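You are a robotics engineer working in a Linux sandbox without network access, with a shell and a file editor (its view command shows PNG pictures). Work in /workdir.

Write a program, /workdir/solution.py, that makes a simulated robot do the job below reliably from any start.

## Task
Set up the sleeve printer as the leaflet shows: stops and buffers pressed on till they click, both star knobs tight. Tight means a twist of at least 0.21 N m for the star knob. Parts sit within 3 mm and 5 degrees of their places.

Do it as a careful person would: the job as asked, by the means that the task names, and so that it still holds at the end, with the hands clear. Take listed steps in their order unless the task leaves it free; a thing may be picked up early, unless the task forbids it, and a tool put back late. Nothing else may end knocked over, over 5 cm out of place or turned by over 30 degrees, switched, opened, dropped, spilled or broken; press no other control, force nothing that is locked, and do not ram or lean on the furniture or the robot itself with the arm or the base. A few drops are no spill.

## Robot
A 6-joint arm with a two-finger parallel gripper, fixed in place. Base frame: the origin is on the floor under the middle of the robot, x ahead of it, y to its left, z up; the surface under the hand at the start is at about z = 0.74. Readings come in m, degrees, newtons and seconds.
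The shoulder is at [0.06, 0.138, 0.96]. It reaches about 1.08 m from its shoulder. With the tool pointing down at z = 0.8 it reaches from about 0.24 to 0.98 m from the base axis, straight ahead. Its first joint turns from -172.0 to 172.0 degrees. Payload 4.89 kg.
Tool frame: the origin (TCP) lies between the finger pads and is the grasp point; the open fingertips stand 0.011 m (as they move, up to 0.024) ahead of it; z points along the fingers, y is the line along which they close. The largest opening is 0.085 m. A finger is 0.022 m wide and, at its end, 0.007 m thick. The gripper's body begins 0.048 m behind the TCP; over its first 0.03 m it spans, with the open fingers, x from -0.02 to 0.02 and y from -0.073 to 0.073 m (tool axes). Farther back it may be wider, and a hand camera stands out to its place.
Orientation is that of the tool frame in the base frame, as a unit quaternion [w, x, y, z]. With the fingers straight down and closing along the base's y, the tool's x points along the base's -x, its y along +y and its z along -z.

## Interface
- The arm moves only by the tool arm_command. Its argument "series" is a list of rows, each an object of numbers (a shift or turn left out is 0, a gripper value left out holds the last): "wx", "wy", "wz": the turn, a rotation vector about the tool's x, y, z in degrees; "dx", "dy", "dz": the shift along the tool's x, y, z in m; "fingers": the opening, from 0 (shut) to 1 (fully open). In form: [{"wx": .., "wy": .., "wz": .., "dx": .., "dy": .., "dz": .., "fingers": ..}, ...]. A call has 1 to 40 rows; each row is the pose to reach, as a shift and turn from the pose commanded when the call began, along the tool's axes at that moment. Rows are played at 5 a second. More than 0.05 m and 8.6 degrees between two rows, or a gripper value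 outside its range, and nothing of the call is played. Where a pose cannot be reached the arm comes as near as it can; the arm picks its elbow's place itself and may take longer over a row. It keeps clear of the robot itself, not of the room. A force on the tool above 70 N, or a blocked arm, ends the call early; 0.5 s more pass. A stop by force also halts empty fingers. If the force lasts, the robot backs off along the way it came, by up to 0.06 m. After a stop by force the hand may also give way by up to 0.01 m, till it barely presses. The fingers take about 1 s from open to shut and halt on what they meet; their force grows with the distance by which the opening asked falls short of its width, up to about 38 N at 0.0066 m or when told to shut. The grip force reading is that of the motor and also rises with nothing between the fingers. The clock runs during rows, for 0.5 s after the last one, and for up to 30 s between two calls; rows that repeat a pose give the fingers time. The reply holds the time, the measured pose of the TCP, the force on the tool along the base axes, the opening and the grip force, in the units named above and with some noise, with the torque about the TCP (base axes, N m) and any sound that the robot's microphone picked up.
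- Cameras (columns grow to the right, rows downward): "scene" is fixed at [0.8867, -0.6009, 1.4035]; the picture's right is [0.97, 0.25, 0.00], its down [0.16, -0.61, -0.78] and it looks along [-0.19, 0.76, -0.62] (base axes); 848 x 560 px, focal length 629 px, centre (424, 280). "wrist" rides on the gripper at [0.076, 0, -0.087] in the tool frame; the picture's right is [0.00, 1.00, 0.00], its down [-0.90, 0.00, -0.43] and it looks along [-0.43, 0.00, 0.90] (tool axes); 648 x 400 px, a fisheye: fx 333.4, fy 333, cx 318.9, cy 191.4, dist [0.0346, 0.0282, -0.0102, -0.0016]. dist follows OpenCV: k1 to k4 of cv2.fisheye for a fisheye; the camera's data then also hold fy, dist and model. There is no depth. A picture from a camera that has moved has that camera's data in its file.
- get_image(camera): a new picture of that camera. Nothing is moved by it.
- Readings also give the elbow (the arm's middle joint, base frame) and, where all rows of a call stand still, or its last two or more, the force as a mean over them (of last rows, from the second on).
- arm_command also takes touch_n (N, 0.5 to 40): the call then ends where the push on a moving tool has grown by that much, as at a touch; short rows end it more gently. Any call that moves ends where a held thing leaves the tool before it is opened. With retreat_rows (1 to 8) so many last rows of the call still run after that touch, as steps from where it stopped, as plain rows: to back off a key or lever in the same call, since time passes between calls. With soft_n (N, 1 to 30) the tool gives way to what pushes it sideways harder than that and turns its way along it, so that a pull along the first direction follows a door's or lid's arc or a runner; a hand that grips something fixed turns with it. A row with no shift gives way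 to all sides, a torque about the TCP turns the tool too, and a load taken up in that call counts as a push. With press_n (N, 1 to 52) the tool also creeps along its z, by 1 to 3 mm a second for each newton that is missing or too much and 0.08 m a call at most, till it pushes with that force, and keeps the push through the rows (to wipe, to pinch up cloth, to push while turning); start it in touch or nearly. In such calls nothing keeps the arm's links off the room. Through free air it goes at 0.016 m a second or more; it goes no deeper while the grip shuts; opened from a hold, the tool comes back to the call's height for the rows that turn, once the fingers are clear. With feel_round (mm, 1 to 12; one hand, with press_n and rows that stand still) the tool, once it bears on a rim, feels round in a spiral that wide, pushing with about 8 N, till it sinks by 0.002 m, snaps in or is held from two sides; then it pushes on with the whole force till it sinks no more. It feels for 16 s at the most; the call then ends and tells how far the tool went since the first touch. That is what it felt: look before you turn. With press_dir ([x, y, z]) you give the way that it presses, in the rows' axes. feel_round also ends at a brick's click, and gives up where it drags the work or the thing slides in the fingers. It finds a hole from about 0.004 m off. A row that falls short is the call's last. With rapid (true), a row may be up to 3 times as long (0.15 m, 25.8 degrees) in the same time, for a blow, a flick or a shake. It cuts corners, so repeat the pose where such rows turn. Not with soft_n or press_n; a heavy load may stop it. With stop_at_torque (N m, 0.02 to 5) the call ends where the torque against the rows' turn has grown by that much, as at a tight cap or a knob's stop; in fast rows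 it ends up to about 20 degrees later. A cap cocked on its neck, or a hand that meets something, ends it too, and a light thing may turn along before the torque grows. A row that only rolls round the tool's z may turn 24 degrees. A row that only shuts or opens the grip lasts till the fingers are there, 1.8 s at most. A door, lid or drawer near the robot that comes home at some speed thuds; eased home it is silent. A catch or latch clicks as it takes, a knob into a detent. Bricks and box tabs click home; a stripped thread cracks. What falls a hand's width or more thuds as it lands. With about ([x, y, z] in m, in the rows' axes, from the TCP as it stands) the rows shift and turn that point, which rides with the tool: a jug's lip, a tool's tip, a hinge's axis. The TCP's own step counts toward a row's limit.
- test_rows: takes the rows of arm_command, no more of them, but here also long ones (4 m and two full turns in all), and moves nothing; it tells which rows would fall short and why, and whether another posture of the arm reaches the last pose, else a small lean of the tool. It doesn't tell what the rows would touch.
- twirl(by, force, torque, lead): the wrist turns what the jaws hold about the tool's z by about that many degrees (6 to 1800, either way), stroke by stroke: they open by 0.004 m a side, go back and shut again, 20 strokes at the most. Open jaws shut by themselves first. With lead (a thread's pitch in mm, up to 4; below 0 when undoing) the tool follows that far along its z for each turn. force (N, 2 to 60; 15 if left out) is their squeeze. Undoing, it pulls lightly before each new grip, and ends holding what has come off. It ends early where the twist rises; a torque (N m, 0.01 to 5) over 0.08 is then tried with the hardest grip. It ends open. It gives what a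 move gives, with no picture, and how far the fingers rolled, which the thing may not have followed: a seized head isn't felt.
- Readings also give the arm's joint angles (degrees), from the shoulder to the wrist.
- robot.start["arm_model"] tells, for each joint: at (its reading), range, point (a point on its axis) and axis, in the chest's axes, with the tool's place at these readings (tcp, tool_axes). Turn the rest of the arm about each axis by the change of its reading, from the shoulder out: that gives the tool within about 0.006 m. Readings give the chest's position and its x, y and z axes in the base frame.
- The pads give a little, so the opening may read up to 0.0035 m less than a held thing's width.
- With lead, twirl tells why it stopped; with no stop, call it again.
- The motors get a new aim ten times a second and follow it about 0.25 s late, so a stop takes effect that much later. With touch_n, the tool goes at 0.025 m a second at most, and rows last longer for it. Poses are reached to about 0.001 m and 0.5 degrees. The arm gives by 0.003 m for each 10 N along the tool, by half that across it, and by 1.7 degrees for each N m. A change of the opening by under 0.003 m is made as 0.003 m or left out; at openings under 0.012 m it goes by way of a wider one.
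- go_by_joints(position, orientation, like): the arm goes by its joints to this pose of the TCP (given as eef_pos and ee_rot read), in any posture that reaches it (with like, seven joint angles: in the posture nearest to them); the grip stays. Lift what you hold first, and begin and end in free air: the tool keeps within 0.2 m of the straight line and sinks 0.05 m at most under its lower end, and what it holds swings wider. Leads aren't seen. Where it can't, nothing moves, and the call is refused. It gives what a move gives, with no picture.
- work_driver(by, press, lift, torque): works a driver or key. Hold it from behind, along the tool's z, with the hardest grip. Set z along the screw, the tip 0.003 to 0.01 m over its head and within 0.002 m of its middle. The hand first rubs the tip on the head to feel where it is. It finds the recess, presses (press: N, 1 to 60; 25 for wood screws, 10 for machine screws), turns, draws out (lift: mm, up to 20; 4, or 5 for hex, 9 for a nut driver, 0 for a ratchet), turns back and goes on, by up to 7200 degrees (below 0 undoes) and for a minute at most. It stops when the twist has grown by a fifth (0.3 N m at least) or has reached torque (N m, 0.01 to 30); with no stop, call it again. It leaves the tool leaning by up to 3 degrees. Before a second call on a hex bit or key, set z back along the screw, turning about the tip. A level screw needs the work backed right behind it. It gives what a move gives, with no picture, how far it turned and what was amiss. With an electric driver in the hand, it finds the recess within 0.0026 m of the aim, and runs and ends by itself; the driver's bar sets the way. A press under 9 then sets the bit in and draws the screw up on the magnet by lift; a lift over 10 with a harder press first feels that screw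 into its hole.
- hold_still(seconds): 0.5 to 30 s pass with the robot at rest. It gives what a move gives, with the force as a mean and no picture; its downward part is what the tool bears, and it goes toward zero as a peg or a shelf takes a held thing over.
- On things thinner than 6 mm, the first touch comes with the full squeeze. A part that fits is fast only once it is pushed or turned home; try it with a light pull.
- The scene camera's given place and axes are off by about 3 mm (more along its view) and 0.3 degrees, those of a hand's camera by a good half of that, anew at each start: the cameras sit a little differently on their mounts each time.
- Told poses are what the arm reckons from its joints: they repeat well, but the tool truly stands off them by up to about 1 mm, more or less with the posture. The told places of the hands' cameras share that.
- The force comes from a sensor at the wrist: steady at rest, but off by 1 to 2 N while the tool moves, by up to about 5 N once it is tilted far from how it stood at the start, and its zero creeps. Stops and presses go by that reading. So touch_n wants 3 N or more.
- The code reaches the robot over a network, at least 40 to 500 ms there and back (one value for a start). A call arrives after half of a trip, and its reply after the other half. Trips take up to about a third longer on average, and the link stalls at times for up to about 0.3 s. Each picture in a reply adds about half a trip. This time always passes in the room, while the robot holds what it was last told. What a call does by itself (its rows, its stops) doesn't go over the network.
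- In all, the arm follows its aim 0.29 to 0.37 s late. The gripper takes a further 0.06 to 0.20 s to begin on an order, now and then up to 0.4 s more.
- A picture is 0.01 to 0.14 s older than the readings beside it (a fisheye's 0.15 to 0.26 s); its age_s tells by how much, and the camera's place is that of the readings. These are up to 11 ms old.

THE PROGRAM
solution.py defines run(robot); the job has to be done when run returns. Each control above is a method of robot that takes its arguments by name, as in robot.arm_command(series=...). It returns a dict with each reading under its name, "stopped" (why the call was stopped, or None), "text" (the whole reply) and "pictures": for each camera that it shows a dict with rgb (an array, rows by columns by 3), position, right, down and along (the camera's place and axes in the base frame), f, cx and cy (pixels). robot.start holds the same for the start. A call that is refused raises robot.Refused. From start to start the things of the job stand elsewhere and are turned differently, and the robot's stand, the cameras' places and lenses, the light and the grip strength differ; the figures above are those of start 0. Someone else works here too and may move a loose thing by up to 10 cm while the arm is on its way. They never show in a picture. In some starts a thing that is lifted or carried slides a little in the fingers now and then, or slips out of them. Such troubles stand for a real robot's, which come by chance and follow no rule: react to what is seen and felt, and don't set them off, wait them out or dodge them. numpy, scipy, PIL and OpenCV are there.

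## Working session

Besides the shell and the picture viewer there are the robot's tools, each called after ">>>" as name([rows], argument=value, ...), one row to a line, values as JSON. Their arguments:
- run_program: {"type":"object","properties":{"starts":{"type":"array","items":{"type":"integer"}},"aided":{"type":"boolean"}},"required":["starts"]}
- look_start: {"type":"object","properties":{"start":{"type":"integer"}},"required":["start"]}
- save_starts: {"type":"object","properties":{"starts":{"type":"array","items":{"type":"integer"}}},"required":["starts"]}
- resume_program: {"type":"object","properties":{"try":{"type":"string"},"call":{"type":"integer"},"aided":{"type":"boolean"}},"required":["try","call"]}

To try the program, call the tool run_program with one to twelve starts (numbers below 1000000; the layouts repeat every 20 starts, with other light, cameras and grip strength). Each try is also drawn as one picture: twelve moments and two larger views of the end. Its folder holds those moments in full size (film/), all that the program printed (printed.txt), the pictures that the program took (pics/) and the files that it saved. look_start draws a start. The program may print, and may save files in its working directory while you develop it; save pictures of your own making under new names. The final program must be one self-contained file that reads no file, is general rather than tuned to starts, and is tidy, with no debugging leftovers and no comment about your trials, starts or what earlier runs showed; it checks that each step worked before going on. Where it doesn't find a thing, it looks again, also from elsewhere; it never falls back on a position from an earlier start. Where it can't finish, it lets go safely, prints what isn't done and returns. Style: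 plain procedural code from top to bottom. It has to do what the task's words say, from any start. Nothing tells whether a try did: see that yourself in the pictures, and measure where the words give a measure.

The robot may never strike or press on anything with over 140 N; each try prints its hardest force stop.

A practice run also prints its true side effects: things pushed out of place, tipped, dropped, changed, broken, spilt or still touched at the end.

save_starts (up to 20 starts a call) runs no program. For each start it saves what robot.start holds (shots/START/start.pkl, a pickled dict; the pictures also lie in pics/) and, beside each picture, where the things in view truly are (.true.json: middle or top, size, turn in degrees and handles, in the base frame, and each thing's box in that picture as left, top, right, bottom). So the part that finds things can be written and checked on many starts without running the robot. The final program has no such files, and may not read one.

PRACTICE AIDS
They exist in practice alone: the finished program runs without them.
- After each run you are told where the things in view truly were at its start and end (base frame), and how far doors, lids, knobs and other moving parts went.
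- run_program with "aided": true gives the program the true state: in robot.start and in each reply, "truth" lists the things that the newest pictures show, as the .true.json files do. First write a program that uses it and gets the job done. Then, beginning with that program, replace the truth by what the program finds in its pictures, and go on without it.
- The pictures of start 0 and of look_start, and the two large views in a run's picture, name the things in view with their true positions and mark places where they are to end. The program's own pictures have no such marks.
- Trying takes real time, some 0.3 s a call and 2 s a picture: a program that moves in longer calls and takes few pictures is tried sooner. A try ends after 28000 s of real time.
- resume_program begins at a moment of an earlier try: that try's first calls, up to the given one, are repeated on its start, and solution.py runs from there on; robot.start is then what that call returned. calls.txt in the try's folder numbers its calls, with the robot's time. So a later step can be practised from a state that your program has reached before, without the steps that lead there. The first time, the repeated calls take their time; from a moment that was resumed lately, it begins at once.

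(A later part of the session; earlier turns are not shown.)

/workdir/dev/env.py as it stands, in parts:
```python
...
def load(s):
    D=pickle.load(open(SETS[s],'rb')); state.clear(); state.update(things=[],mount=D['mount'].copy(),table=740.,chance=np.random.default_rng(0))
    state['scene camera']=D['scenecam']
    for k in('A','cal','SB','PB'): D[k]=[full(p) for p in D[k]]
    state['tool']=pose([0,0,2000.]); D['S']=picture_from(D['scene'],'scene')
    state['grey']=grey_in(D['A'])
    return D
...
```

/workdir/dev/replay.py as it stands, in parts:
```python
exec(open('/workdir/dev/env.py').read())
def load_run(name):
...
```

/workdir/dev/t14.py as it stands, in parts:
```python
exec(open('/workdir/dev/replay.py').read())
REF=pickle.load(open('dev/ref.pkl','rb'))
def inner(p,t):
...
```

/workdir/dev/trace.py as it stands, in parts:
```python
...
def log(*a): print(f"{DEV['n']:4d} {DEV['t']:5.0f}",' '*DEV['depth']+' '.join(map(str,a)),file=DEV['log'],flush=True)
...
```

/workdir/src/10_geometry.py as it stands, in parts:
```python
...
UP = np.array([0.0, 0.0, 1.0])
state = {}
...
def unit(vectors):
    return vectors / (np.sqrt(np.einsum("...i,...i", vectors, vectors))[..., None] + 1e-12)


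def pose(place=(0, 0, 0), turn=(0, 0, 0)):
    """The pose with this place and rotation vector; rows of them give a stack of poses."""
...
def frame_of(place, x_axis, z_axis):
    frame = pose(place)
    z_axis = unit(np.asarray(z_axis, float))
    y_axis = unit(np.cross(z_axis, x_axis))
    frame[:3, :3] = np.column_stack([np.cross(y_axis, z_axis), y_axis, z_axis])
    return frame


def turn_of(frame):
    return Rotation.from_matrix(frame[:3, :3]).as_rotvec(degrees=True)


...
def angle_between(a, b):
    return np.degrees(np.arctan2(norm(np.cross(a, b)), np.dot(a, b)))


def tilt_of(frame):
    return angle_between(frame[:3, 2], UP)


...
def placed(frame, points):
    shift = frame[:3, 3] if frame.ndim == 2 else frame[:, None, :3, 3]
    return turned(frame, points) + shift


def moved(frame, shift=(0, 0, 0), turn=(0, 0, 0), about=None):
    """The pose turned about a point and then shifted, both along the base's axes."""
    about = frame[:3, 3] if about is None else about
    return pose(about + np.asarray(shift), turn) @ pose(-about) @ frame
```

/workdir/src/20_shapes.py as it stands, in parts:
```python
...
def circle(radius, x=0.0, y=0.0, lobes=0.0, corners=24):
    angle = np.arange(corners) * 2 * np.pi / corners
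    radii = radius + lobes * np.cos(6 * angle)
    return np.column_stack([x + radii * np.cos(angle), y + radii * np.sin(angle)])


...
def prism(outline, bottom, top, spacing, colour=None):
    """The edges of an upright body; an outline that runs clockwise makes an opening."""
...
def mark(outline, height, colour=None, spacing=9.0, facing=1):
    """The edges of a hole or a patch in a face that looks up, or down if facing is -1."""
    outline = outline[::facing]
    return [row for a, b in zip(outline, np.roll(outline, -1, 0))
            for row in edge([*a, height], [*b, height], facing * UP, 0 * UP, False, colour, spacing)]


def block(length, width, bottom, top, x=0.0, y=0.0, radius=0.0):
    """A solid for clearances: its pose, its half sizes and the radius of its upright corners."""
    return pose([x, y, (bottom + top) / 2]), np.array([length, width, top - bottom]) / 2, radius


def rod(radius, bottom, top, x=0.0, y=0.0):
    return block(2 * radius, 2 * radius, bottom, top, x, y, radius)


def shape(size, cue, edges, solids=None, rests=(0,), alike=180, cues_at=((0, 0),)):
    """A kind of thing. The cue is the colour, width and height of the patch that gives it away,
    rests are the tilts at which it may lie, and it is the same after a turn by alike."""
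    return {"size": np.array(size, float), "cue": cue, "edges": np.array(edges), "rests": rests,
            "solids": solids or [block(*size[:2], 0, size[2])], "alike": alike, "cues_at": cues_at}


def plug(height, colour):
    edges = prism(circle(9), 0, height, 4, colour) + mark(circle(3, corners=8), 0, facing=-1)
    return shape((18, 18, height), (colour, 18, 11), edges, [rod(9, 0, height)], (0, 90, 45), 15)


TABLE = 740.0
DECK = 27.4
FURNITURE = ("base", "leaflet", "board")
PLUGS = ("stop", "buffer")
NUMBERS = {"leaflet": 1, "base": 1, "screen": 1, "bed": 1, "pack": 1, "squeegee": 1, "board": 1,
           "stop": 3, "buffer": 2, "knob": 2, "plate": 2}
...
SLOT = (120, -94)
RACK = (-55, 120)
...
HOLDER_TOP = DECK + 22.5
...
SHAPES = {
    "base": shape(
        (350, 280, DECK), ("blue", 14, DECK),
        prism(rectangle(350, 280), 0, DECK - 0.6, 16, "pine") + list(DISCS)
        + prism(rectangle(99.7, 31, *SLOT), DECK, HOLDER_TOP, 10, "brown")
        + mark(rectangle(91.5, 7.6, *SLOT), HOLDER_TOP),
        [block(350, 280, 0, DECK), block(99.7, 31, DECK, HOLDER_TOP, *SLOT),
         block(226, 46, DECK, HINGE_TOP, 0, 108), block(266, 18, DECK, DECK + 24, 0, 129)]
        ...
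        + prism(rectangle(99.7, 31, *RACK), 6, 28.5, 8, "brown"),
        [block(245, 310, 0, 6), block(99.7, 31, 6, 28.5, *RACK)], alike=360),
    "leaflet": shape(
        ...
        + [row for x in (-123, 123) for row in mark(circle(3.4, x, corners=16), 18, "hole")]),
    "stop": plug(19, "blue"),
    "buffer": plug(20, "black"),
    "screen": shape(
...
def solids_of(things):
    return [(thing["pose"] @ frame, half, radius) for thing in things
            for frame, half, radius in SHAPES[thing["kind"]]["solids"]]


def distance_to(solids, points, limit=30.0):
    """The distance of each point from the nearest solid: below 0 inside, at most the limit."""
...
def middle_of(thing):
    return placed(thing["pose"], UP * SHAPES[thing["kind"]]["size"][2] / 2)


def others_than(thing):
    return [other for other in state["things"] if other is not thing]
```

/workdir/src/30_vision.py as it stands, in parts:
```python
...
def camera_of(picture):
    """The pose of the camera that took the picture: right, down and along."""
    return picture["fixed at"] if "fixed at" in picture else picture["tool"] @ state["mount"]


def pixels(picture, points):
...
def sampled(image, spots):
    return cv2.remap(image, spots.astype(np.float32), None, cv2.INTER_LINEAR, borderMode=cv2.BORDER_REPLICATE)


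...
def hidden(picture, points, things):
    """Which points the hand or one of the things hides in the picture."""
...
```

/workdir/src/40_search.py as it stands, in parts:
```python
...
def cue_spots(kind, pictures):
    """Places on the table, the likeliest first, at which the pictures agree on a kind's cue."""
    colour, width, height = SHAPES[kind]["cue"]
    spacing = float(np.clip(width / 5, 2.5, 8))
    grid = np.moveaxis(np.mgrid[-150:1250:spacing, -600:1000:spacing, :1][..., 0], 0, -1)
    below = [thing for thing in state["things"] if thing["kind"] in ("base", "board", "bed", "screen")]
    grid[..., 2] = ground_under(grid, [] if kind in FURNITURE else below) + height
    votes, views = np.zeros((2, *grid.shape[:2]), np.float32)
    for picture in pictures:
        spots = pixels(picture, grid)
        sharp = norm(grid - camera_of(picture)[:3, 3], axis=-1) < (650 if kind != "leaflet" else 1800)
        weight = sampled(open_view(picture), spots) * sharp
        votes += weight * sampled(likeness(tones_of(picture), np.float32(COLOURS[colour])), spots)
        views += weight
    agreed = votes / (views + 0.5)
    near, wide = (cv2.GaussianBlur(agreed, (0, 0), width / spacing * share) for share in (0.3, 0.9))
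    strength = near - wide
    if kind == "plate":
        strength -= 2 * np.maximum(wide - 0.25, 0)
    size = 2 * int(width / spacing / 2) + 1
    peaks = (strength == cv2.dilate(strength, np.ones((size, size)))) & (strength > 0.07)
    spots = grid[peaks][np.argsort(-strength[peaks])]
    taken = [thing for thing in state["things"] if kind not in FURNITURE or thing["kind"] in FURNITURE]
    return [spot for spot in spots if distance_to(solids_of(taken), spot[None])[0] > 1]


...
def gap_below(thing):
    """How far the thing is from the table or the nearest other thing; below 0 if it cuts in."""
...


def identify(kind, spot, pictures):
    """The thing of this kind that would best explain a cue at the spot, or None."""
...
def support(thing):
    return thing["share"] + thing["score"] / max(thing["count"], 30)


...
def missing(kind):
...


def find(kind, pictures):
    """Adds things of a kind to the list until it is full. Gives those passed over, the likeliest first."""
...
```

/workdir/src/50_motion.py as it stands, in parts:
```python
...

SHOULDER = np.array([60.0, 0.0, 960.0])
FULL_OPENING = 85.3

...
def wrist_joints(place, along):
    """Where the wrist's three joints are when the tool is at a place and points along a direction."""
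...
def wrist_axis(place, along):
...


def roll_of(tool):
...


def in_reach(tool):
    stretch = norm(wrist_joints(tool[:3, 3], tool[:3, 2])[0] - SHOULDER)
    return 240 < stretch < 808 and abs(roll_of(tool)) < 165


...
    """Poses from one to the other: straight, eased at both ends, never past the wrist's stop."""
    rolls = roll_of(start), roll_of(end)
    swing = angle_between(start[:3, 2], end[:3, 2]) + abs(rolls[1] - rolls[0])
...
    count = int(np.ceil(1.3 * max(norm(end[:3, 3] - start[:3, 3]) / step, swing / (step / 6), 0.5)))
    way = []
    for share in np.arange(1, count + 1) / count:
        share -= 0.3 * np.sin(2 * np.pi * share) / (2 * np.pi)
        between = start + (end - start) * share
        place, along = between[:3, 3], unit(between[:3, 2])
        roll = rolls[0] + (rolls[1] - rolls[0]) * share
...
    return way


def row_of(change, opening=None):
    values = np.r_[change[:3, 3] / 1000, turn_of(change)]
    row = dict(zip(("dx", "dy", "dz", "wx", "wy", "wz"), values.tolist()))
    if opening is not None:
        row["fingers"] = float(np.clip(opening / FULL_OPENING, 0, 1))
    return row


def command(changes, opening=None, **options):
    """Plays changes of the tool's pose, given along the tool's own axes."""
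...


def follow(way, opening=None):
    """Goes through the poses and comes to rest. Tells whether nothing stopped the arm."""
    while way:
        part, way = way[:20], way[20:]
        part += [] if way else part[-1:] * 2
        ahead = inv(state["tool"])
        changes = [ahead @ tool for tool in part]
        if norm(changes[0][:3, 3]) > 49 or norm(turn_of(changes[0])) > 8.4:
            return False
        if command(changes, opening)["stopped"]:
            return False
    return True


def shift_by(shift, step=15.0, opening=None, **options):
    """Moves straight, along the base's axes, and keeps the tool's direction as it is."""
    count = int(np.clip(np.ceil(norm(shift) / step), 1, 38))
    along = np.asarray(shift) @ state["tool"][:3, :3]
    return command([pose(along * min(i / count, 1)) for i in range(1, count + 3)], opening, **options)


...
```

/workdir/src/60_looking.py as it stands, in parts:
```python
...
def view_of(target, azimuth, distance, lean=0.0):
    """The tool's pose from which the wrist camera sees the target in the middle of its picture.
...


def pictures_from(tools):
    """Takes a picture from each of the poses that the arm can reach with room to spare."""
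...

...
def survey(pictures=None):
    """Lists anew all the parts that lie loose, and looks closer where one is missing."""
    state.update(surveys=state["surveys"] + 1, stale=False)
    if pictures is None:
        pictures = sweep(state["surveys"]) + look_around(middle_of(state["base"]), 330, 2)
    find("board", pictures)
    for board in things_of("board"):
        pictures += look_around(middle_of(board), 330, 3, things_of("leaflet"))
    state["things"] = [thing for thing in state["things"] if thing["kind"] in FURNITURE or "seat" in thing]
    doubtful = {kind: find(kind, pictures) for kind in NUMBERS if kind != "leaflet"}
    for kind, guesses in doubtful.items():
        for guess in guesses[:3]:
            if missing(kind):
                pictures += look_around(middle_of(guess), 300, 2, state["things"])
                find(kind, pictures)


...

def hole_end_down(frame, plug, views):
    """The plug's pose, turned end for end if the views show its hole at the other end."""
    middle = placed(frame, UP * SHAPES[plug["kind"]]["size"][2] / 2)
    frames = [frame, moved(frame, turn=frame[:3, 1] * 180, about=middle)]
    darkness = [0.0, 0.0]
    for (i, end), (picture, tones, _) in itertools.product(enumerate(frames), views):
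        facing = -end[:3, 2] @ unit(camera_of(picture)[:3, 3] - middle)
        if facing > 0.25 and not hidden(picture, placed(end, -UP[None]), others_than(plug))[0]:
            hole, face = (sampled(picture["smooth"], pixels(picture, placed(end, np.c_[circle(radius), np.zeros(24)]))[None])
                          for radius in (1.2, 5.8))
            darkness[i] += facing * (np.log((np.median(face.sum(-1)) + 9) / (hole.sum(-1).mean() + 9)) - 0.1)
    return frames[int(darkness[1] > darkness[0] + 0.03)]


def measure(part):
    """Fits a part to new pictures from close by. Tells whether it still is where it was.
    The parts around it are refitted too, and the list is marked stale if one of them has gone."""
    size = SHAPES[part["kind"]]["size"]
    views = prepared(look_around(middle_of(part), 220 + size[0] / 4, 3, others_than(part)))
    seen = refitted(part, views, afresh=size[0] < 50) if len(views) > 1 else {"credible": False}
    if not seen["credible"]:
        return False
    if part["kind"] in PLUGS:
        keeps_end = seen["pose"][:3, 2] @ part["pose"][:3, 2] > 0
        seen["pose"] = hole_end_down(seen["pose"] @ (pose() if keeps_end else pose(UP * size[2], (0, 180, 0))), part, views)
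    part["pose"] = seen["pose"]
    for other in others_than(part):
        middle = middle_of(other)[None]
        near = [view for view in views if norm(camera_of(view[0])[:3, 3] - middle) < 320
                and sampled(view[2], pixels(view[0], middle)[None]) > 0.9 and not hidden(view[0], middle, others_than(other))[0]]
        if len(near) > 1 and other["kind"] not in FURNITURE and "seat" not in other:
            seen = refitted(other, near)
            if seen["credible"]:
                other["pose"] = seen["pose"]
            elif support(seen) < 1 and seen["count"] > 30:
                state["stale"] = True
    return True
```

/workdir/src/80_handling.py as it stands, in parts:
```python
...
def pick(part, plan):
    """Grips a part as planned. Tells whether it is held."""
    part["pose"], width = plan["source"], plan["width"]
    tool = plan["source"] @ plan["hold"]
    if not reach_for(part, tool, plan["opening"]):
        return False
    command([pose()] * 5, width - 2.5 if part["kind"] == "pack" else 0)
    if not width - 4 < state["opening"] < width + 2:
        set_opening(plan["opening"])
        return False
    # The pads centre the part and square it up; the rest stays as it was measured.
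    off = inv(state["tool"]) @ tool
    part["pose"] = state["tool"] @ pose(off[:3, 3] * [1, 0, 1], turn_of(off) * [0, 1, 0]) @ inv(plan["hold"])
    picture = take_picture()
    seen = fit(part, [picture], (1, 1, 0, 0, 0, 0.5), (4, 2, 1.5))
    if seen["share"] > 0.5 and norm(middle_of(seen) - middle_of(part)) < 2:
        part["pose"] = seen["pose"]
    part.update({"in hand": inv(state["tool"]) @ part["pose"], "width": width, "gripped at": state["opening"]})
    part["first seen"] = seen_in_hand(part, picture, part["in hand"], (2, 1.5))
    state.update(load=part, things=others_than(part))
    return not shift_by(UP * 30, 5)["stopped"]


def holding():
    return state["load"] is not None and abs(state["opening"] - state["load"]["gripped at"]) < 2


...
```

View /workdir/v/a.png

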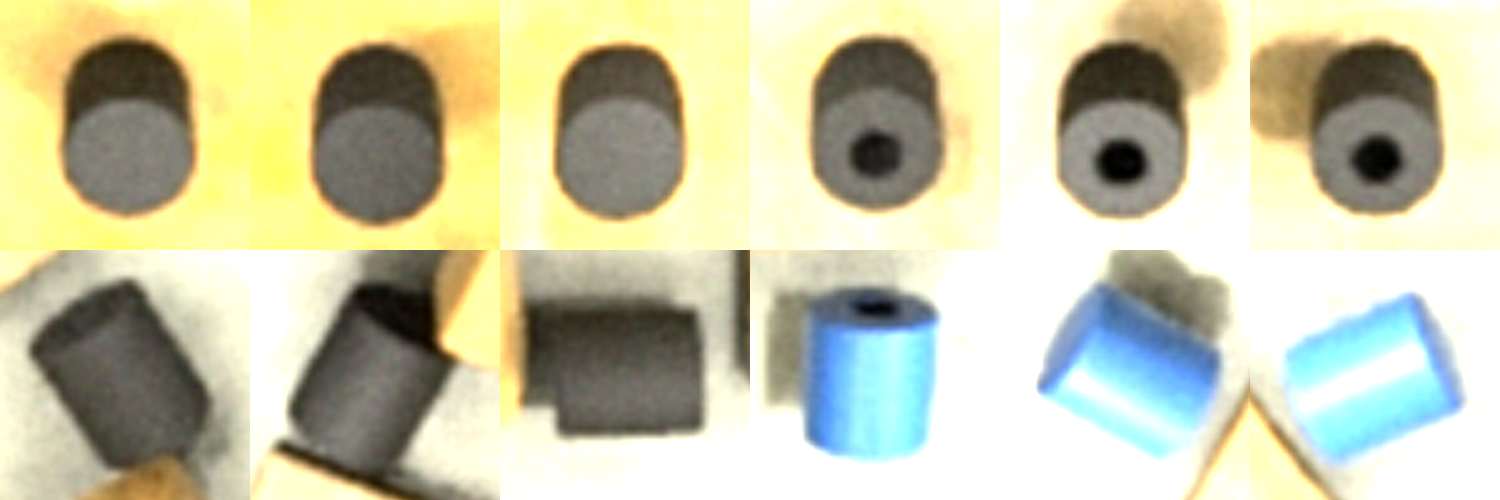

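```bash
cd /workdir; python3 - <<'E'
def sub(p,*pairs):
    s=open('/workdir/'+p).read()
    for a,b in pairs:
        assert s.count(a)==1,(p,a,s.count(a))
        s=s.replace(a,b)
    open('/workdir/'+p,'w').write(s)
open('/workdir/dev/edit.py','w').write('''def sub(p,*pairs):
    s=open('/workdir/'+p).read()
    for a,b in pairs:
        assert s.count(a)==1,(p,a,s.count(a))
        s=s.replace(a,b)
    open('/workdir/'+p,'w').write(s)
def between(p,start,end,new):
    s=open('/workdir/'+p).read(); a=s.index(start); b=s.index(end,a+1) if end else len(s)
    open('/workdir/'+p,'w').write(s[:a]+new+s[b:])
''')
exec(open('/workdir/dev/edit.py').read())
sub('src/20_shapes.py',
('''def plug(height, colour):
    edges = prism(circle(9), 0, height, 4, colour) + mark(circle(3, corners=8), 0, facing=-1)
    return shape((18, 18, height), (colour, 18, 11), edges, [rod(9, 0, height)], (0, 90, 45), 15)
''','''def plug(height, colour, rim_colour):
    edges = prism(circle(9), 0, height, 4, rim_colour)
    return shape((18, 18, height), (colour, 18, 11), edges, [rod(9, 0, height)], (0, 90, 45), 15)


def slot_walls(x, y, bottom):
    return [block(99.7, 11.7, bottom, bottom + 22.5, x, y + 9.65 * side) for side in (-1, 1)]
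'''),
('''[block(350, 280, 0, DECK), block(99.7, 31, DECK, HOLDER_TOP, *SLOT),''','''[block(350, 280, 0, DECK), *slot_walls(*SLOT, DECK),'''),
('''[block(245, 310, 0, 6), block(99.7, 31, 6, 28.5, *RACK)]''','''[block(245, 310, 0, 6), *slot_walls(*RACK, 6)]'''),
('plug(19, "blue")','plug(19, "blue", "blue")'),('plug(20, "black")','plug(20, "black", "hole")'))
sub('src/40_search.py',
('''    agreed = votes / (views + 0.5)
''','''    agreed = votes / (views + 0.5) * (norm((grid - SHOULDER)[..., :2], axis=-1) > 250)
'''))
sub('src/50_motion.py',('SHOULDER = np.array([60.0, 0.0, 960.0])\n',''))
sub('src/20_shapes.py',('TABLE = 740.0\n','TABLE = 740.0\nSHOULDER = np.array([60.0, 0.0, 960.0])\n'))
between('src/50_motion.py','def in_reach','def row_of','''def in_reach(tool):
    """Whether the arm gets there unstretched, and without leaning back into its own stand."""
    x, y, z = wrist_joints(tool[:3, 3], tool[:3, 2])[0] - SHOULDER
    stretch = norm([x, y, z])
    if not (185 < stretch < 808 and abs(roll_of(tool)) < 165):
        return False
    upper_arm = np.arcsin(z / stretch) + np.arccos((425 ** 2 + stretch ** 2 - 392 ** 2) / (2 * 425 * stretch))
    return np.degrees(upper_arm) < np.interp(np.degrees(np.arctan2(y, x)), (10, 35, 60), (118, 102, 95))


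def way_between(start, end, step=40.0):
    """Poses from one to the other: eased at both ends, clear of the stand, never past the wrist's stop."""
    rolls = roll_of(start), roll_of(end)
    swing = angle_between(start[:3, 2], end[:3, 2]) + abs(rolls[1] - rolls[0])
    swing += angle_between(*(wrist_axis(tool[:3, 3], tool[:3, 2]) for tool in (start, end)))
    count = int(np.ceil(1.3 * max(norm(end[:3, 3] - start[:3, 3]) / step, swing / (step / 6), 0.5)))
    nearest = min(480, *(norm((tool[:3, 3] - SHOULDER)[:2]) for tool in (start, end)))
    way = []
    for share in np.arange(1, count + 1) / count:
        share -= 0.3 * np.sin(2 * np.pi * share) / (2 * np.pi)
        between = start + (end - start) * share
        outward, along = (between[:3, 3] - SHOULDER) * [1, 1, 0], unit(between[:3, 2])
        place = between[:3, 3] + unit(outward) * max(0, nearest - norm(outward))
        roll = rolls[0] + (rolls[1] - rolls[0]) * share
        way.append(frame_of(place, -wrist_axis(place, along), along) @ pose(turn=UP * roll))
    return way


''')
between('src/50_motion.py','def follow','def shift_by','''def follow(way, opening=None):
    """Goes through the poses and comes to rest. Tells whether nothing stopped the arm."""
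    steps = []
    for before, after in zip([state["tool"]] + way, way):
        change = inv(before) @ after
        count = int(max(norm(change[:3, 3]) / 43, norm(turn_of(change)) / 7)) + 1
        steps += [before @ pose(change[:3, 3] * i / count, turn_of(change) * i / count) for i in range(1, count + 1)]
    while steps:
        part, steps = steps[:18], steps[18:]
        part += [] if steps else part[-1:] * 2
        stopped = command([inv(state["tool"]) @ tool for tool in part], opening)["stopped"]
        off = inv(state["tool"]) @ part[-1]
        if stopped or norm(off[:3, 3]) > 6 or norm(turn_of(off)) > 1.5:
            return False
    return True


''')
between('src/60_looking.py','def hole_end_down','def measure','''def hole_end_down(plug, pictures):
    """The plug's pose, turned end for end if its hole shows at the other end."""
    frame, middle = plug["pose"], middle_of(plug)
    if 45 < tilt_of(frame) < 135:
        azimuth = np.degrees(np.arctan2(frame[1, 2], frame[0, 2]))
        pictures = pictures + pictures_from([view_of(middle, azimuth + turn, 220, 22) for turn in (0, 180)])
    ends = [frame, moved(frame, turn=frame[:3, 1] * 180, about=middle)]
    signs = [0.0, 0.0]
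    for (i, end), picture in itertools.product(enumerate(ends), pictures):
        facing = -end[:3, 2] @ unit(camera_of(picture)[:3, 3] - middle)
        rings = [placed(end, np.c_[circle(radius), np.zeros(24)]) for radius in (1.5, 5.5)]
        if facing > 0.35 and not hidden(picture, rings[1][::3] - end[:3, 2], others_than(plug)).any():
            hole, face = (np.log(sampled(picture["smooth"], pixels(picture, ring)[None]).sum(-1) + 20) for ring in rings)
            signs[i] += facing ** 2 * (np.abs(hole - np.median(face)).mean() - 1.5 * np.abs(face - np.median(face)).mean() - 0.02)
    return ends[int(signs[1] > signs[0] + 0.01)]


''')
sub('src/60_looking.py',('''    if part["kind"] in PLUGS:
        keeps_end = seen["pose"][:3, 2] @ part["pose"][:3, 2] > 0
        seen["pose"] = hole_end_down(seen["pose"] @ (pose() if keeps_end else pose(UP * size[2], (0, 180, 0))), part, views)
    part["pose"] = seen["pose"]
''','''    keeps_end = part["kind"] not in PLUGS or seen["pose"][:3, 2] @ part["pose"][:3, 2] > 0
    part["pose"] = seen["pose"] @ (pose() if keeps_end else pose(UP * size[2], (0, 180, 0)))
    if part["kind"] in PLUGS:
        part["pose"] = hole_end_down(part, [view[0] for view in views])
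'''),
('''            if missing(kind):
                pictures += look''','''            if missing(kind) and gap_below(guess) > -8 and distance_to(known, middle_of(guess)[None], 200)[0] < 200:
                pictures += look'''),
('''    for kind, guesses in doubtful.items():
''','''    known = solids_of(thing for thing in state["things"] if thing["kind"] != "leaflet")
    for kind, guesses in doubtful.items():
'''))
sub('src/80_handling.py',('''abs(state["opening"] - state["load"]["gripped at"]) < 2''','''-2.2 < state["opening"] - state["load"]["gripped at"] < 3.5'''),
('width - 4 < state["opening"] < width + 2','width - 4.5 < state["opening"] < width + 2'))
E
cat > dev/t5.py <<'E'
exec(open('/workdir/dev/env.py').read())
REF=pickle.load(open('dev/ref.pkl','rb'))
rec=[]
for s in map(int,sys.argv[2:]):
    D=load(s); find('leaflet',[D['S']])
    for k,n in list(NUMBERS.items())[1:]:
        pics=D['A'] if k=='base' else D['A']+D['cal'] if k=='board' else D['A']+D['cal']+D['PB']
        spots=cue_spots(k,pics); got=0; extra=0
        for i,sp in enumerate(spots[:14]):
            t=identify(k,sp,pics)
            if t is None: continue
            R=[dict(r,kind=k) for r in REF[s] if r['kind'].replace('parts ','')==k]; m=middle_of(t)
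            r=min(R,key=lambda r:norm(middle_of(r)-m)) if R else None
            d=norm((middle_of(r)-m)[:2]) if r else 0
            dy=(np.degrees(np.arctan2(*(inv(r['pose'])@t['pose'])[[1,0],0]))+SHAPES[k]['alike']/2)%SHAPES[k]['alike']-SHAPES[k]['alike']/2 if r and r['tilt']<30 else 0
            dup=any(o['kind']==k and norm(middle_of(o)-m)<10 for o in state['things'])
            good=d<8 and abs(dy)<8 and got<n and not dup
            if not dup: rec.append(dict(t,s=s,i=i,d=d,dy=dy,good=good,gap=gap_below(t),rt=r['tilt'] if r else 0))
            if good: state['things'].append(t); got+=1
            extra+=got==n
            if extra>3: break
        if got<n: print(s,k,'MISSING',len(spots))
pickle.dump(rec,open(sys.argv[1],'wb'))
E
cat > dev/t6.py <<'E'
exec(open('/workdir/dev/env.py').read())
R=pickle.load(open('v/r1.pkl','rb'))+pickle.load(open('v/r2.pkl','rb'))
for k in list(NUMBERS)[1:]:
    G=[x for x in R if x['kind']==k and x['good']]; B=[x for x in R if x['kind']==k and not x['good'] and (k in FURNITURE or -6<x['gap']<12) and x['colour']>.25]
    print(f"{k:9s} good",len(G),np.sort([support(x) for x in G])[:4],'col',np.sort([x['colour'] for x in G])[:2],'rank',max(x['i'] for x in G),'gap',np.percentile([x['gap'] for x in G],[0,100]).round(),'| bad',len(B),[(x['s'],round(float(support(x)),2),round(x['d'])) for x in sorted(B,key=support)[-4:]])
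E
export OMP_NUM_THREADS=1; python3 dev/t5.py v/r1.pkl 0 1 2 4 5 8 9 10 & python3 dev/t5.py v/r2.pkl 11 12 14 15 16 17 18 27; wait; python3 dev/t6.py
```

```text
2 plate MISSING 321
4 board MISSING 3
4 plate MISSING 289
10 buffer MISSING 102
11 board MISSING 3
11 plate MISSING 266
12 board MISSING 2
12 knob MISSING 104
12 plate MISSING 371
base      good 16 [1.56 1.64 1.7  1.72] col [0.53 0.61] rank 5 gap [-1.  1.] | bad 33 [(5, 0.51, 183), (27, 0.52, 215), (8, 0.6, 200), (5, 0.6, 241)]
screen    good 16 [1.36 1.54 1.54 1.55] col [0.53 0.59] rank 0 gap [-2.  6.] | bad 0 []
bed       good 16 [1.7  1.75 1.77 1.8 ] col [0.67 0.71] rank 0 gap [-1.  6.] | bad 0 []
pack      good 16 [1.4  1.44 1.47 1.53] col [0.38 0.39] rank 4 gap [1. 6.] | bad 4 [(0, -0.07, 440), (12, 0.22, 649), (9, 0.31, 797), (1, 0.71, 765)]
squeegee  good 16 [1.42 1.54 1.61 1.71] col [0.9  0.93] rank 1 gap [7. 9.] | bad 11 [(12, 0.81, 845), (5, 0.82, 770), (0, 0.84, 770), (27, 0.87, 778)]
board     good 13 [1.35 1.38 1.38 1.38] col [0.53 0.63] rank 0 gap [-1. -0.] | bad 17 [(0, 0.92, 569), (12, 0.92, 51), (2, 0.96, 720), (11, 1.01, 51)]
stop      good 48 [1.62 1.63 1.65 1.66] col [0.59 0.62] rank 2 gap [-2.  6.] | bad 35 [(18, 0.98, 317), (12, 0.99, 246), (8, 1.03, 332), (12, 1.21, 483)]
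buffer    good 31 [1.56 1.62 1.67 1.68] col [0.83 0.89] rank 6 gap [-1.  6.] | bad 28 [(11, 0.9, 730), (12, 0.96, 329), (8, 1.02, 767), (10, 1.18, 9)]
knob      good 31 [1.33 1.37 1.43 1.46] col [0.59 0.59] rank 8 gap [-2.  6.] | bad 27 [(10, 0.75, 254), (16, 0.78, 569), (18, 0.79, 107), (12, 1.01, 334)]
plate     good 25 [1.45 1.51 1.63 1.64] col [0.68 0.72] rank 12 gap [-3.  1.] | bad 27 [(11, 0.76, 25), (17, 0.78, 719), (17, 0.82, 743), (9, 0.82, 739)]
```

```bash
cd /workdir && ls && wc -l src/*.py && cat build.sh && cat src/10_geometry.py src/20_shapes.py
```

```text
__pycache__
build.sh
dev
pics
runs
shots
solution.py
src
start0
v
   78 src/10_geometry.py
  227 src/20_shapes.py
  142 src/30_vision.py
  145 src/40_search.py
  144 src/50_motion.py
   69 src/55_room.py
  176 src/60_looking.py
  124 src/70_grips.py
  182 src/80_handling.py
   68 src/90_job.py
 1355 total
#!/bin/sh
# build.sh [extra files]: src/*.py plus the extras -> solution.py
cd /workdir; cat src/*.py "$@" > solution.py; python3 -m py_compile solution.py && wc -l solution.py
"""Sets up the sleeve printer in the order of its leaflet.

Lengths are in mm and angles in degrees. A pose is a 4 x 4 matrix. A thing is a dict with
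its kind and its pose; its own frame has the origin in the middle of its underside.
"""
import functools
import itertools

import cv2
import numpy as np
from numpy.linalg import inv, norm
from scipy.optimize import least_squares
from scipy.spatial.transform import Rotation

UP = np.array([0.0, 0.0, 1.0])

state = {}


class Unfinished(Exception):
    """The job cannot be carried on."""


# ---------------------------------------------------------------- geometry

def unit(vectors):
    return vectors / (np.sqrt(np.einsum("...i,...i", vectors, vectors))[..., None] + 1e-12)


def pose(place=(0, 0, 0), turn=(0, 0, 0)):
    """The pose with this place and rotation vector; rows of them give a stack of poses."""
    place, turn = np.broadcast_arrays(np.asarray(place, float), np.asarray(turn, float))
    frame = np.zeros(place.shape[:-1] + (4, 4))
    frame[..., :3, :3] = Rotation.from_rotvec(np.array(turn), degrees=True).as_matrix()
    frame[..., :3, 3] = place
    frame[..., 3, 3] = 1
    return frame


def frame_of(place, x_axis, z_axis):
    frame = pose(place)
    z_axis = unit(np.asarray(z_axis, float))
    y_axis = unit(np.cross(z_axis, x_axis))
    frame[:3, :3] = np.column_stack([np.cross(y_axis, z_axis), y_axis, z_axis])
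    return frame


def turn_of(frame):
    return Rotation.from_matrix(frame[:3, :3]).as_rotvec(degrees=True)


def heading(angle):
    return np.array([np.cos(np.radians(angle)), np.sin(np.radians(angle)), 0.0])


def angle_between(a, b):
    return np.degrees(np.arctan2(norm(np.cross(a, b)), np.dot(a, b)))


def tilt_of(frame):
    return angle_between(frame[:3, 2], UP)


def turned(frame, vectors):
    return np.asarray(vectors) @ np.swapaxes(frame[..., :3, :3], -1, -2)


def placed(frame, points):
    shift = frame[:3, 3] if frame.ndim == 2 else frame[:, None, :3, 3]
    return turned(frame, points) + shift


def moved(frame, shift=(0, 0, 0), turn=(0, 0, 0), about=None):
    """The pose turned about a point and then shifted, both along the base's axes."""
    about = frame[:3, 3] if about is None else about
    return pose(about + np.asarray(shift), turn) @ pose(-about) @ frame


# ---------------------------------------------------------------- shapes

# The least and the greatest tone of each colour: log(red / green), log(blue / green) and
# log(green), all against the grey of the table.
COLOURS = {
    None: [(9, 9, 9), (9, 9, 9)],
    "mint": [(-0.15, -0.1, -0.6), (-0.05, 0.1, 1)],
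    "blue": [(-0.9, 0.3, -3), (-0.14, 1.3, 1)],
    "black": [(-0.1, 0, -4), (0.08, 0.3, -0.5)],
    "hole": [(-0.3, -1, -4), (0.6, 0.4, -0.4)],
    "cream": [(-0.02, -0.08, 0.25), (0.07, 0.08, 1)],
    "steel": [(-0.04, -0.1, -0.3), (0.05, 0.2, 1)],
    "white": [(-0.07, 0.07, 0.4), (0.04, 0.25, 1)],
    "paper": [(-0.05, -0.05, 0.25), (0.08, 0.2, 1)],
    "orange": [(0.28, -1, -0.7), (0.5, -0.35, 0.5)],
    "mesh": [(0.14, -3, -1), (0.8, -0.8, 0.7)],
    "pine": [(0.17, -0.8, -0.6), (0.4, -0.33, 0.6)],
    "ply": [(0.1, -0.34, -0.6), (0.2, -0.13, 0.5)],
    "brown": [(0.1, -0.35, -2), (0.3, 0, -0.4)],
}
TONES = np.array(list(COLOURS.values()), np.float32)


def rectangle(length, width, x=0.0, y=0.0):
    return np.array([[-1, -1], [1, -1], [1, 1], [-1, 1]]) * [length / 2, width / 2] + [x, y]


def circle(radius, x=0.0, y=0.0, lobes=0.0, corners=24):
    angle = np.arange(corners) * 2 * np.pi / corners
    radii = radius + lobes * np.cos(6 * angle)
    return np.column_stack([x + radii * np.cos(angle), y + radii * np.sin(angle)])


def edge(start, end, left_face, right_face, sharp, colour, spacing):
    """Rows of: point, direction, the normals of both faces, sharpness and colour."""
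    start, end = np.array(start, float), np.array(end, float)
    count = max(1, round(norm(end - start) / spacing))
    return [np.r_[start + (end - start) * (i + 0.5) / count, unit(end - start),
                  left_face, right_face, sharp, list(COLOURS).index(colour)] for i in range(count)]


def prism(outline, bottom, top, spacing, colour=None):
    """The edges of an upright body; an outline that runs clockwise makes an opening."""
    rows = []
    for before, a, b in zip(np.roll(outline, 1, 0), outline, np.roll(outline, -1, 0)):
        side, last = (unit(np.cross(np.r_[d, 0], UP)) for d in (b - a, a - before))
        rows += edge([*a, top], [*b, top], UP, side, True, colour, spacing)
        rows += edge([*b, bottom], [*a, bottom], -UP, side, True, colour, spacing)
        rows += edge([*a, bottom], [*a, top], last, side, side @ last < 0.1, colour, spacing)
    return rows


def mark(outline, height, colour=None, spacing=9.0, facing=1):
    """The edges of a hole or a patch in a face that looks up, or down if facing is -1."""
    outline = outline[::facing]
    return [row for a, b in zip(outline, np.roll(outline, -1, 0))
            for row in edge([*a, height], [*b, height], facing * UP, 0 * UP, False, colour, spacing)]


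def block(length, width, bottom, top, x=0.0, y=0.0, radius=0.0):
    """A solid for clearances: its pose, its half sizes and the radius of its upright corners."""
    return pose([x, y, (bottom + top) / 2]), np.array([length, width, top - bottom]) / 2, radius


def rod(radius, bottom, top, x=0.0, y=0.0):
    return block(2 * radius, 2 * radius, bottom, top, x, y, radius)


def shape(size, cue, edges, solids=None, rests=(0,), alike=180, cues_at=((0, 0),)):
    """A kind of thing. The cue is the colour, width and height of the patch that gives it away,
    rests are the tilts at which it may lie, and it is the same after a turn by alike."""
    return {"size": np.array(size, float), "cue": cue, "edges": np.array(edges), "rests": rests,
            "solids": solids or [block(*size[:2], 0, size[2])], "alike": alike, "cues_at": cues_at}


def plug(height, colour, rim_colour):
    edges = prism(circle(9), 0, height, 4, rim_colour)
    return shape((18, 18, height), (colour, 18, 11), edges, [rod(9, 0, height)], (0, 90, 45), 15)


def slot_walls(x, y, bottom):
    return [block(99.7, 11.7, bottom, bottom + 22.5, x, y + 9.65 * side) for side in (-1, 1)]


TABLE = 740.0
SHOULDER = np.array([60.0, 0.0, 960.0])
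DECK = 27.4
FURNITURE = ("base", "leaflet", "board")
PLUGS = ("stop", "buffer")
NUMBERS = {"leaflet": 1, "base": 1, "screen": 1, "bed": 1, "pack": 1, "squeegee": 1, "board": 1,
           "stop": 3, "buffer": 2, "knob": 2, "plate": 2}
STOP_PINS = [(-141.5, 38), (-70, -0.5), (70, -0.5)]
BUFFER_PINS = [(-125, -24.5), (125, -24.5)]
BED_PINS = [(-123, 38), (123, 38)]
STUDS = [(-90, 100.5), (90, 100.5)]
CRADLE = (-52, -94)
SLOT = (120, -94)
RACK = (-55, 120)
PIN_TOP = DECK + 10
HINGE_TOP = DECK + 19.6
STUD_TOP = DECK + 65.5
HOLDER_TOP = DECK + 22.5

DISCS = np.array([row for pins, colour in ((STOP_PINS, "blue"), (BUFFER_PINS, "hole"))
                  for pin in pins for row in mark(circle(8.4, *pin), DECK, colour)])

SHAPES = {
    "base": shape(
        (350, 280, DECK), ("blue", 14, DECK),
        prism(rectangle(350, 280), 0, DECK - 0.6, 16, "pine") + list(DISCS)
        + prism(rectangle(99.7, 31, *SLOT), DECK, HOLDER_TOP, 10, "brown")
        + mark(rectangle(91.5, 7.6, *SLOT), HOLDER_TOP),
        [block(350, 280, 0, DECK), *slot_walls(*SLOT, DECK),
         block(226, 46, DECK, HINGE_TOP, 0, 108), block(266, 18, DECK, DECK + 24, 0, 129)]
        + [block(4, 55, DECK, DECK + 7.4, CRADLE[0] + 114.5 * side, CRADLE[1]) for side in (-1, 1)]
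        + [block(78, 4, DECK, DECK + 7.4, CRADLE[0] + 75 * end, CRADLE[1] + 25.5 * side)
           for end in (-1, 1) for side in (-1, 1)]
        + [rod(4, HINGE_TOP, STUD_TOP, *stud) for stud in STUDS]
        + [rod(2.5, DECK, PIN_TOP, *pin) for pin in STOP_PINS + BUFFER_PINS + BED_PINS],
        alike=360, cues_at=STOP_PINS),
    "board": shape(
        (245, 310, 6), ("ply", 245, 6),
        prism(rectangle(245, 310), 0, 6, 12, "ply")
        + prism(rectangle(99.7, 31, *RACK), 6, 28.5, 8, "brown"),
        [block(245, 310, 0, 6), *slot_walls(*RACK, 6)], alike=360),
    "leaflet": shape(
        (420, 306, 2), ("paper", 250, 135), mark(rectangle(420, 306), 2, "paper", 12),
        [block(420, 306, -60, 2)], (60,), 360),
    "bed": shape(
        (262, 56, 18), ("mint", 120, 18),
        prism(rectangle(262, 56), 0, 18, 8, "mint")
        + [row for x in (-123, 123) for row in mark(circle(3.4, x, corners=16), 18, "hole")]),
    "stop": plug(19, "blue", "blue"),
    "buffer": plug(20, "black", "hole"),
    "screen": shape(
        (300, 150, 22), ("mesh", 120, 2),
        prism(rectangle(300, 150), 0, 22, 12, "pine") + prism(rectangle(250, 100)[::-1], 1, 22, 12)
        + mark(rectangle(250, 100), 22, "mesh", 14)
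        + [row for x in (-90, 90) for row in mark(circle(4.65, x, 62.5), 22, "hole")],
        [block(300, 150, 0, 1)] + [block(300, 25, 0, 22, 0, y) for y in (-62.5, 62.5)]
        + [block(25, 150, 0, 22, x) for x in (-137.5, 137.5)], alike=360),
    "plate": shape(
        (44, 24, 9), ("hole", 9.5, 9),
        prism(rectangle(44, 24), 0, 9, 4, "steel") + mark(circle(4.75), 9, "hole")),
    "knob": shape(
        (34, 30.6, 24), ("cream", 30, 20),
        prism(circle(15.2, lobes=1.8, corners=36), 10, 24, 7, "cream")
        + prism(circle(9), 0, 10, 5, "cream") + mark(circle(4, corners=12), 0, facing=-1),
        [rod(9, 0, 10), rod(15.2, 10, 24)], (0, 90, 65, 180), 60),
    "pack": shape(
        (222, 44, 20), ("white", 120, 20),
        prism(rectangle(222, 44), 0, 20, 8, "white") + mark(rectangle(30, 44), 20, "pine")),
    "squeegee": shape(
        (90, 17, 78), ("orange", 40, 55), prism(rectangle(88.5, 15.8), 22.5, 77.3, 6, "orange"),
        [block(90, 17, 22, 78), block(90, 6, 0, 22)], (0, 85)),
}


def finger_reach(opening):
    """How far the fingertips stand ahead of the TCP; they swing forward as they shut."""
    return np.sqrt(57.5 ** 2 - (opening / 2 - 5.7) ** 2) - 33


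def hand_solids(opening):
    tip, gap = finger_reach(opening), opening / 2
    solids = [rod(42, -260, -62), block(38, 32, -120, -82, 81), block(25, 36, -125, -80, -52.5)]
    for side in (-1, 1):
        solids += [block(width, depth, tip - root, tip - end, 0, side * (gap + depth / 2))
                   for width, depth, root, end in
                   [(22, 7.5, 38, 0), (20, 13.5, 45, 12), (30, 22, 60, 38), (36, 31, 62, 44)]]
        solids.append(block(39, 60 + gap / 6, -90, tip - 60, 0, side * (35 + gap / 12)))
    return solids


def solids_of(things):
    return [(thing["pose"] @ frame, half, radius) for thing in things
            for frame, half, radius in SHAPES[thing["kind"]]["solids"]]


def distance_to(solids, points, limit=30.0):
    """The distance of each point from the nearest solid: below 0 inside, at most the limit."""
    flat = points.reshape(-1, 3)
    nearest = np.full(len(flat), limit)
    low, high = flat.min(axis=0) - limit, flat.max(axis=0) + limit
    for frame, half, radius in solids:
        extent = np.abs(frame[:3, :3]) @ half
        if np.all(frame[:3, 3] + extent > low) and np.all(frame[:3, 3] - extent < high):
            x, y, z = np.abs(frame[:3, :3].T @ (flat - frame[:3, 3]).T) - half[:, None]
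            near = np.flatnonzero((x < limit) & (y < limit) & (z < limit))
            x, y = x[near] + radius, y[near] + radius
            side = np.hypot(np.maximum(x, 0), np.maximum(y, 0)) + np.minimum(np.maximum(x, y), 0) - radius
            nearest[near] = np.minimum(nearest[near], np.maximum(side, z[near]))
    return nearest.reshape(points.shape[:-1])


def surface_of(solids, spacing):
    """Points spread over the solids' faces and edges."""
    points = []
    for frame, half, radius in solids:
        grid = np.array(list(itertools.product(
            *(np.linspace(-h, h, int(np.ceil(2 * h / spacing)) + 1) for h in half))))
        grid = grid[np.any(np.abs(grid) > half - 1e-6, axis=1)]
        core = np.clip(grid[:, :2], radius - half[:2], half[:2] - radius)
        beyond = grid[:, :2] - core
        grid[:, :2] = core + unit(beyond) * np.abs(beyond).max(axis=1, keepdims=True)
        points.append(placed(frame, grid))
    return np.concatenate(points)


def ground_under(points, things):
    """The height of the table, or of the highest flat-lying solid, under each point."""
    heights = np.full(points.shape[:-1], state["table"])
    for frame, half, _ in solids_of(things):
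        if tilt_of(frame) < 8 and min(half[:2]) > 10:
            over = np.all(np.abs((points[..., :2] - frame[:2, 3]) @ frame[:2, :2]) < half[:2], axis=-1)
            heights[over] = np.maximum(heights[over], frame[2, 3] + half[2])
    return heights


def middle_of(thing):
    return placed(thing["pose"], UP * SHAPES[thing["kind"]]["size"][2] / 2)


def others_than(thing):
    return [other for other in state["things"] if other is not thing]
```

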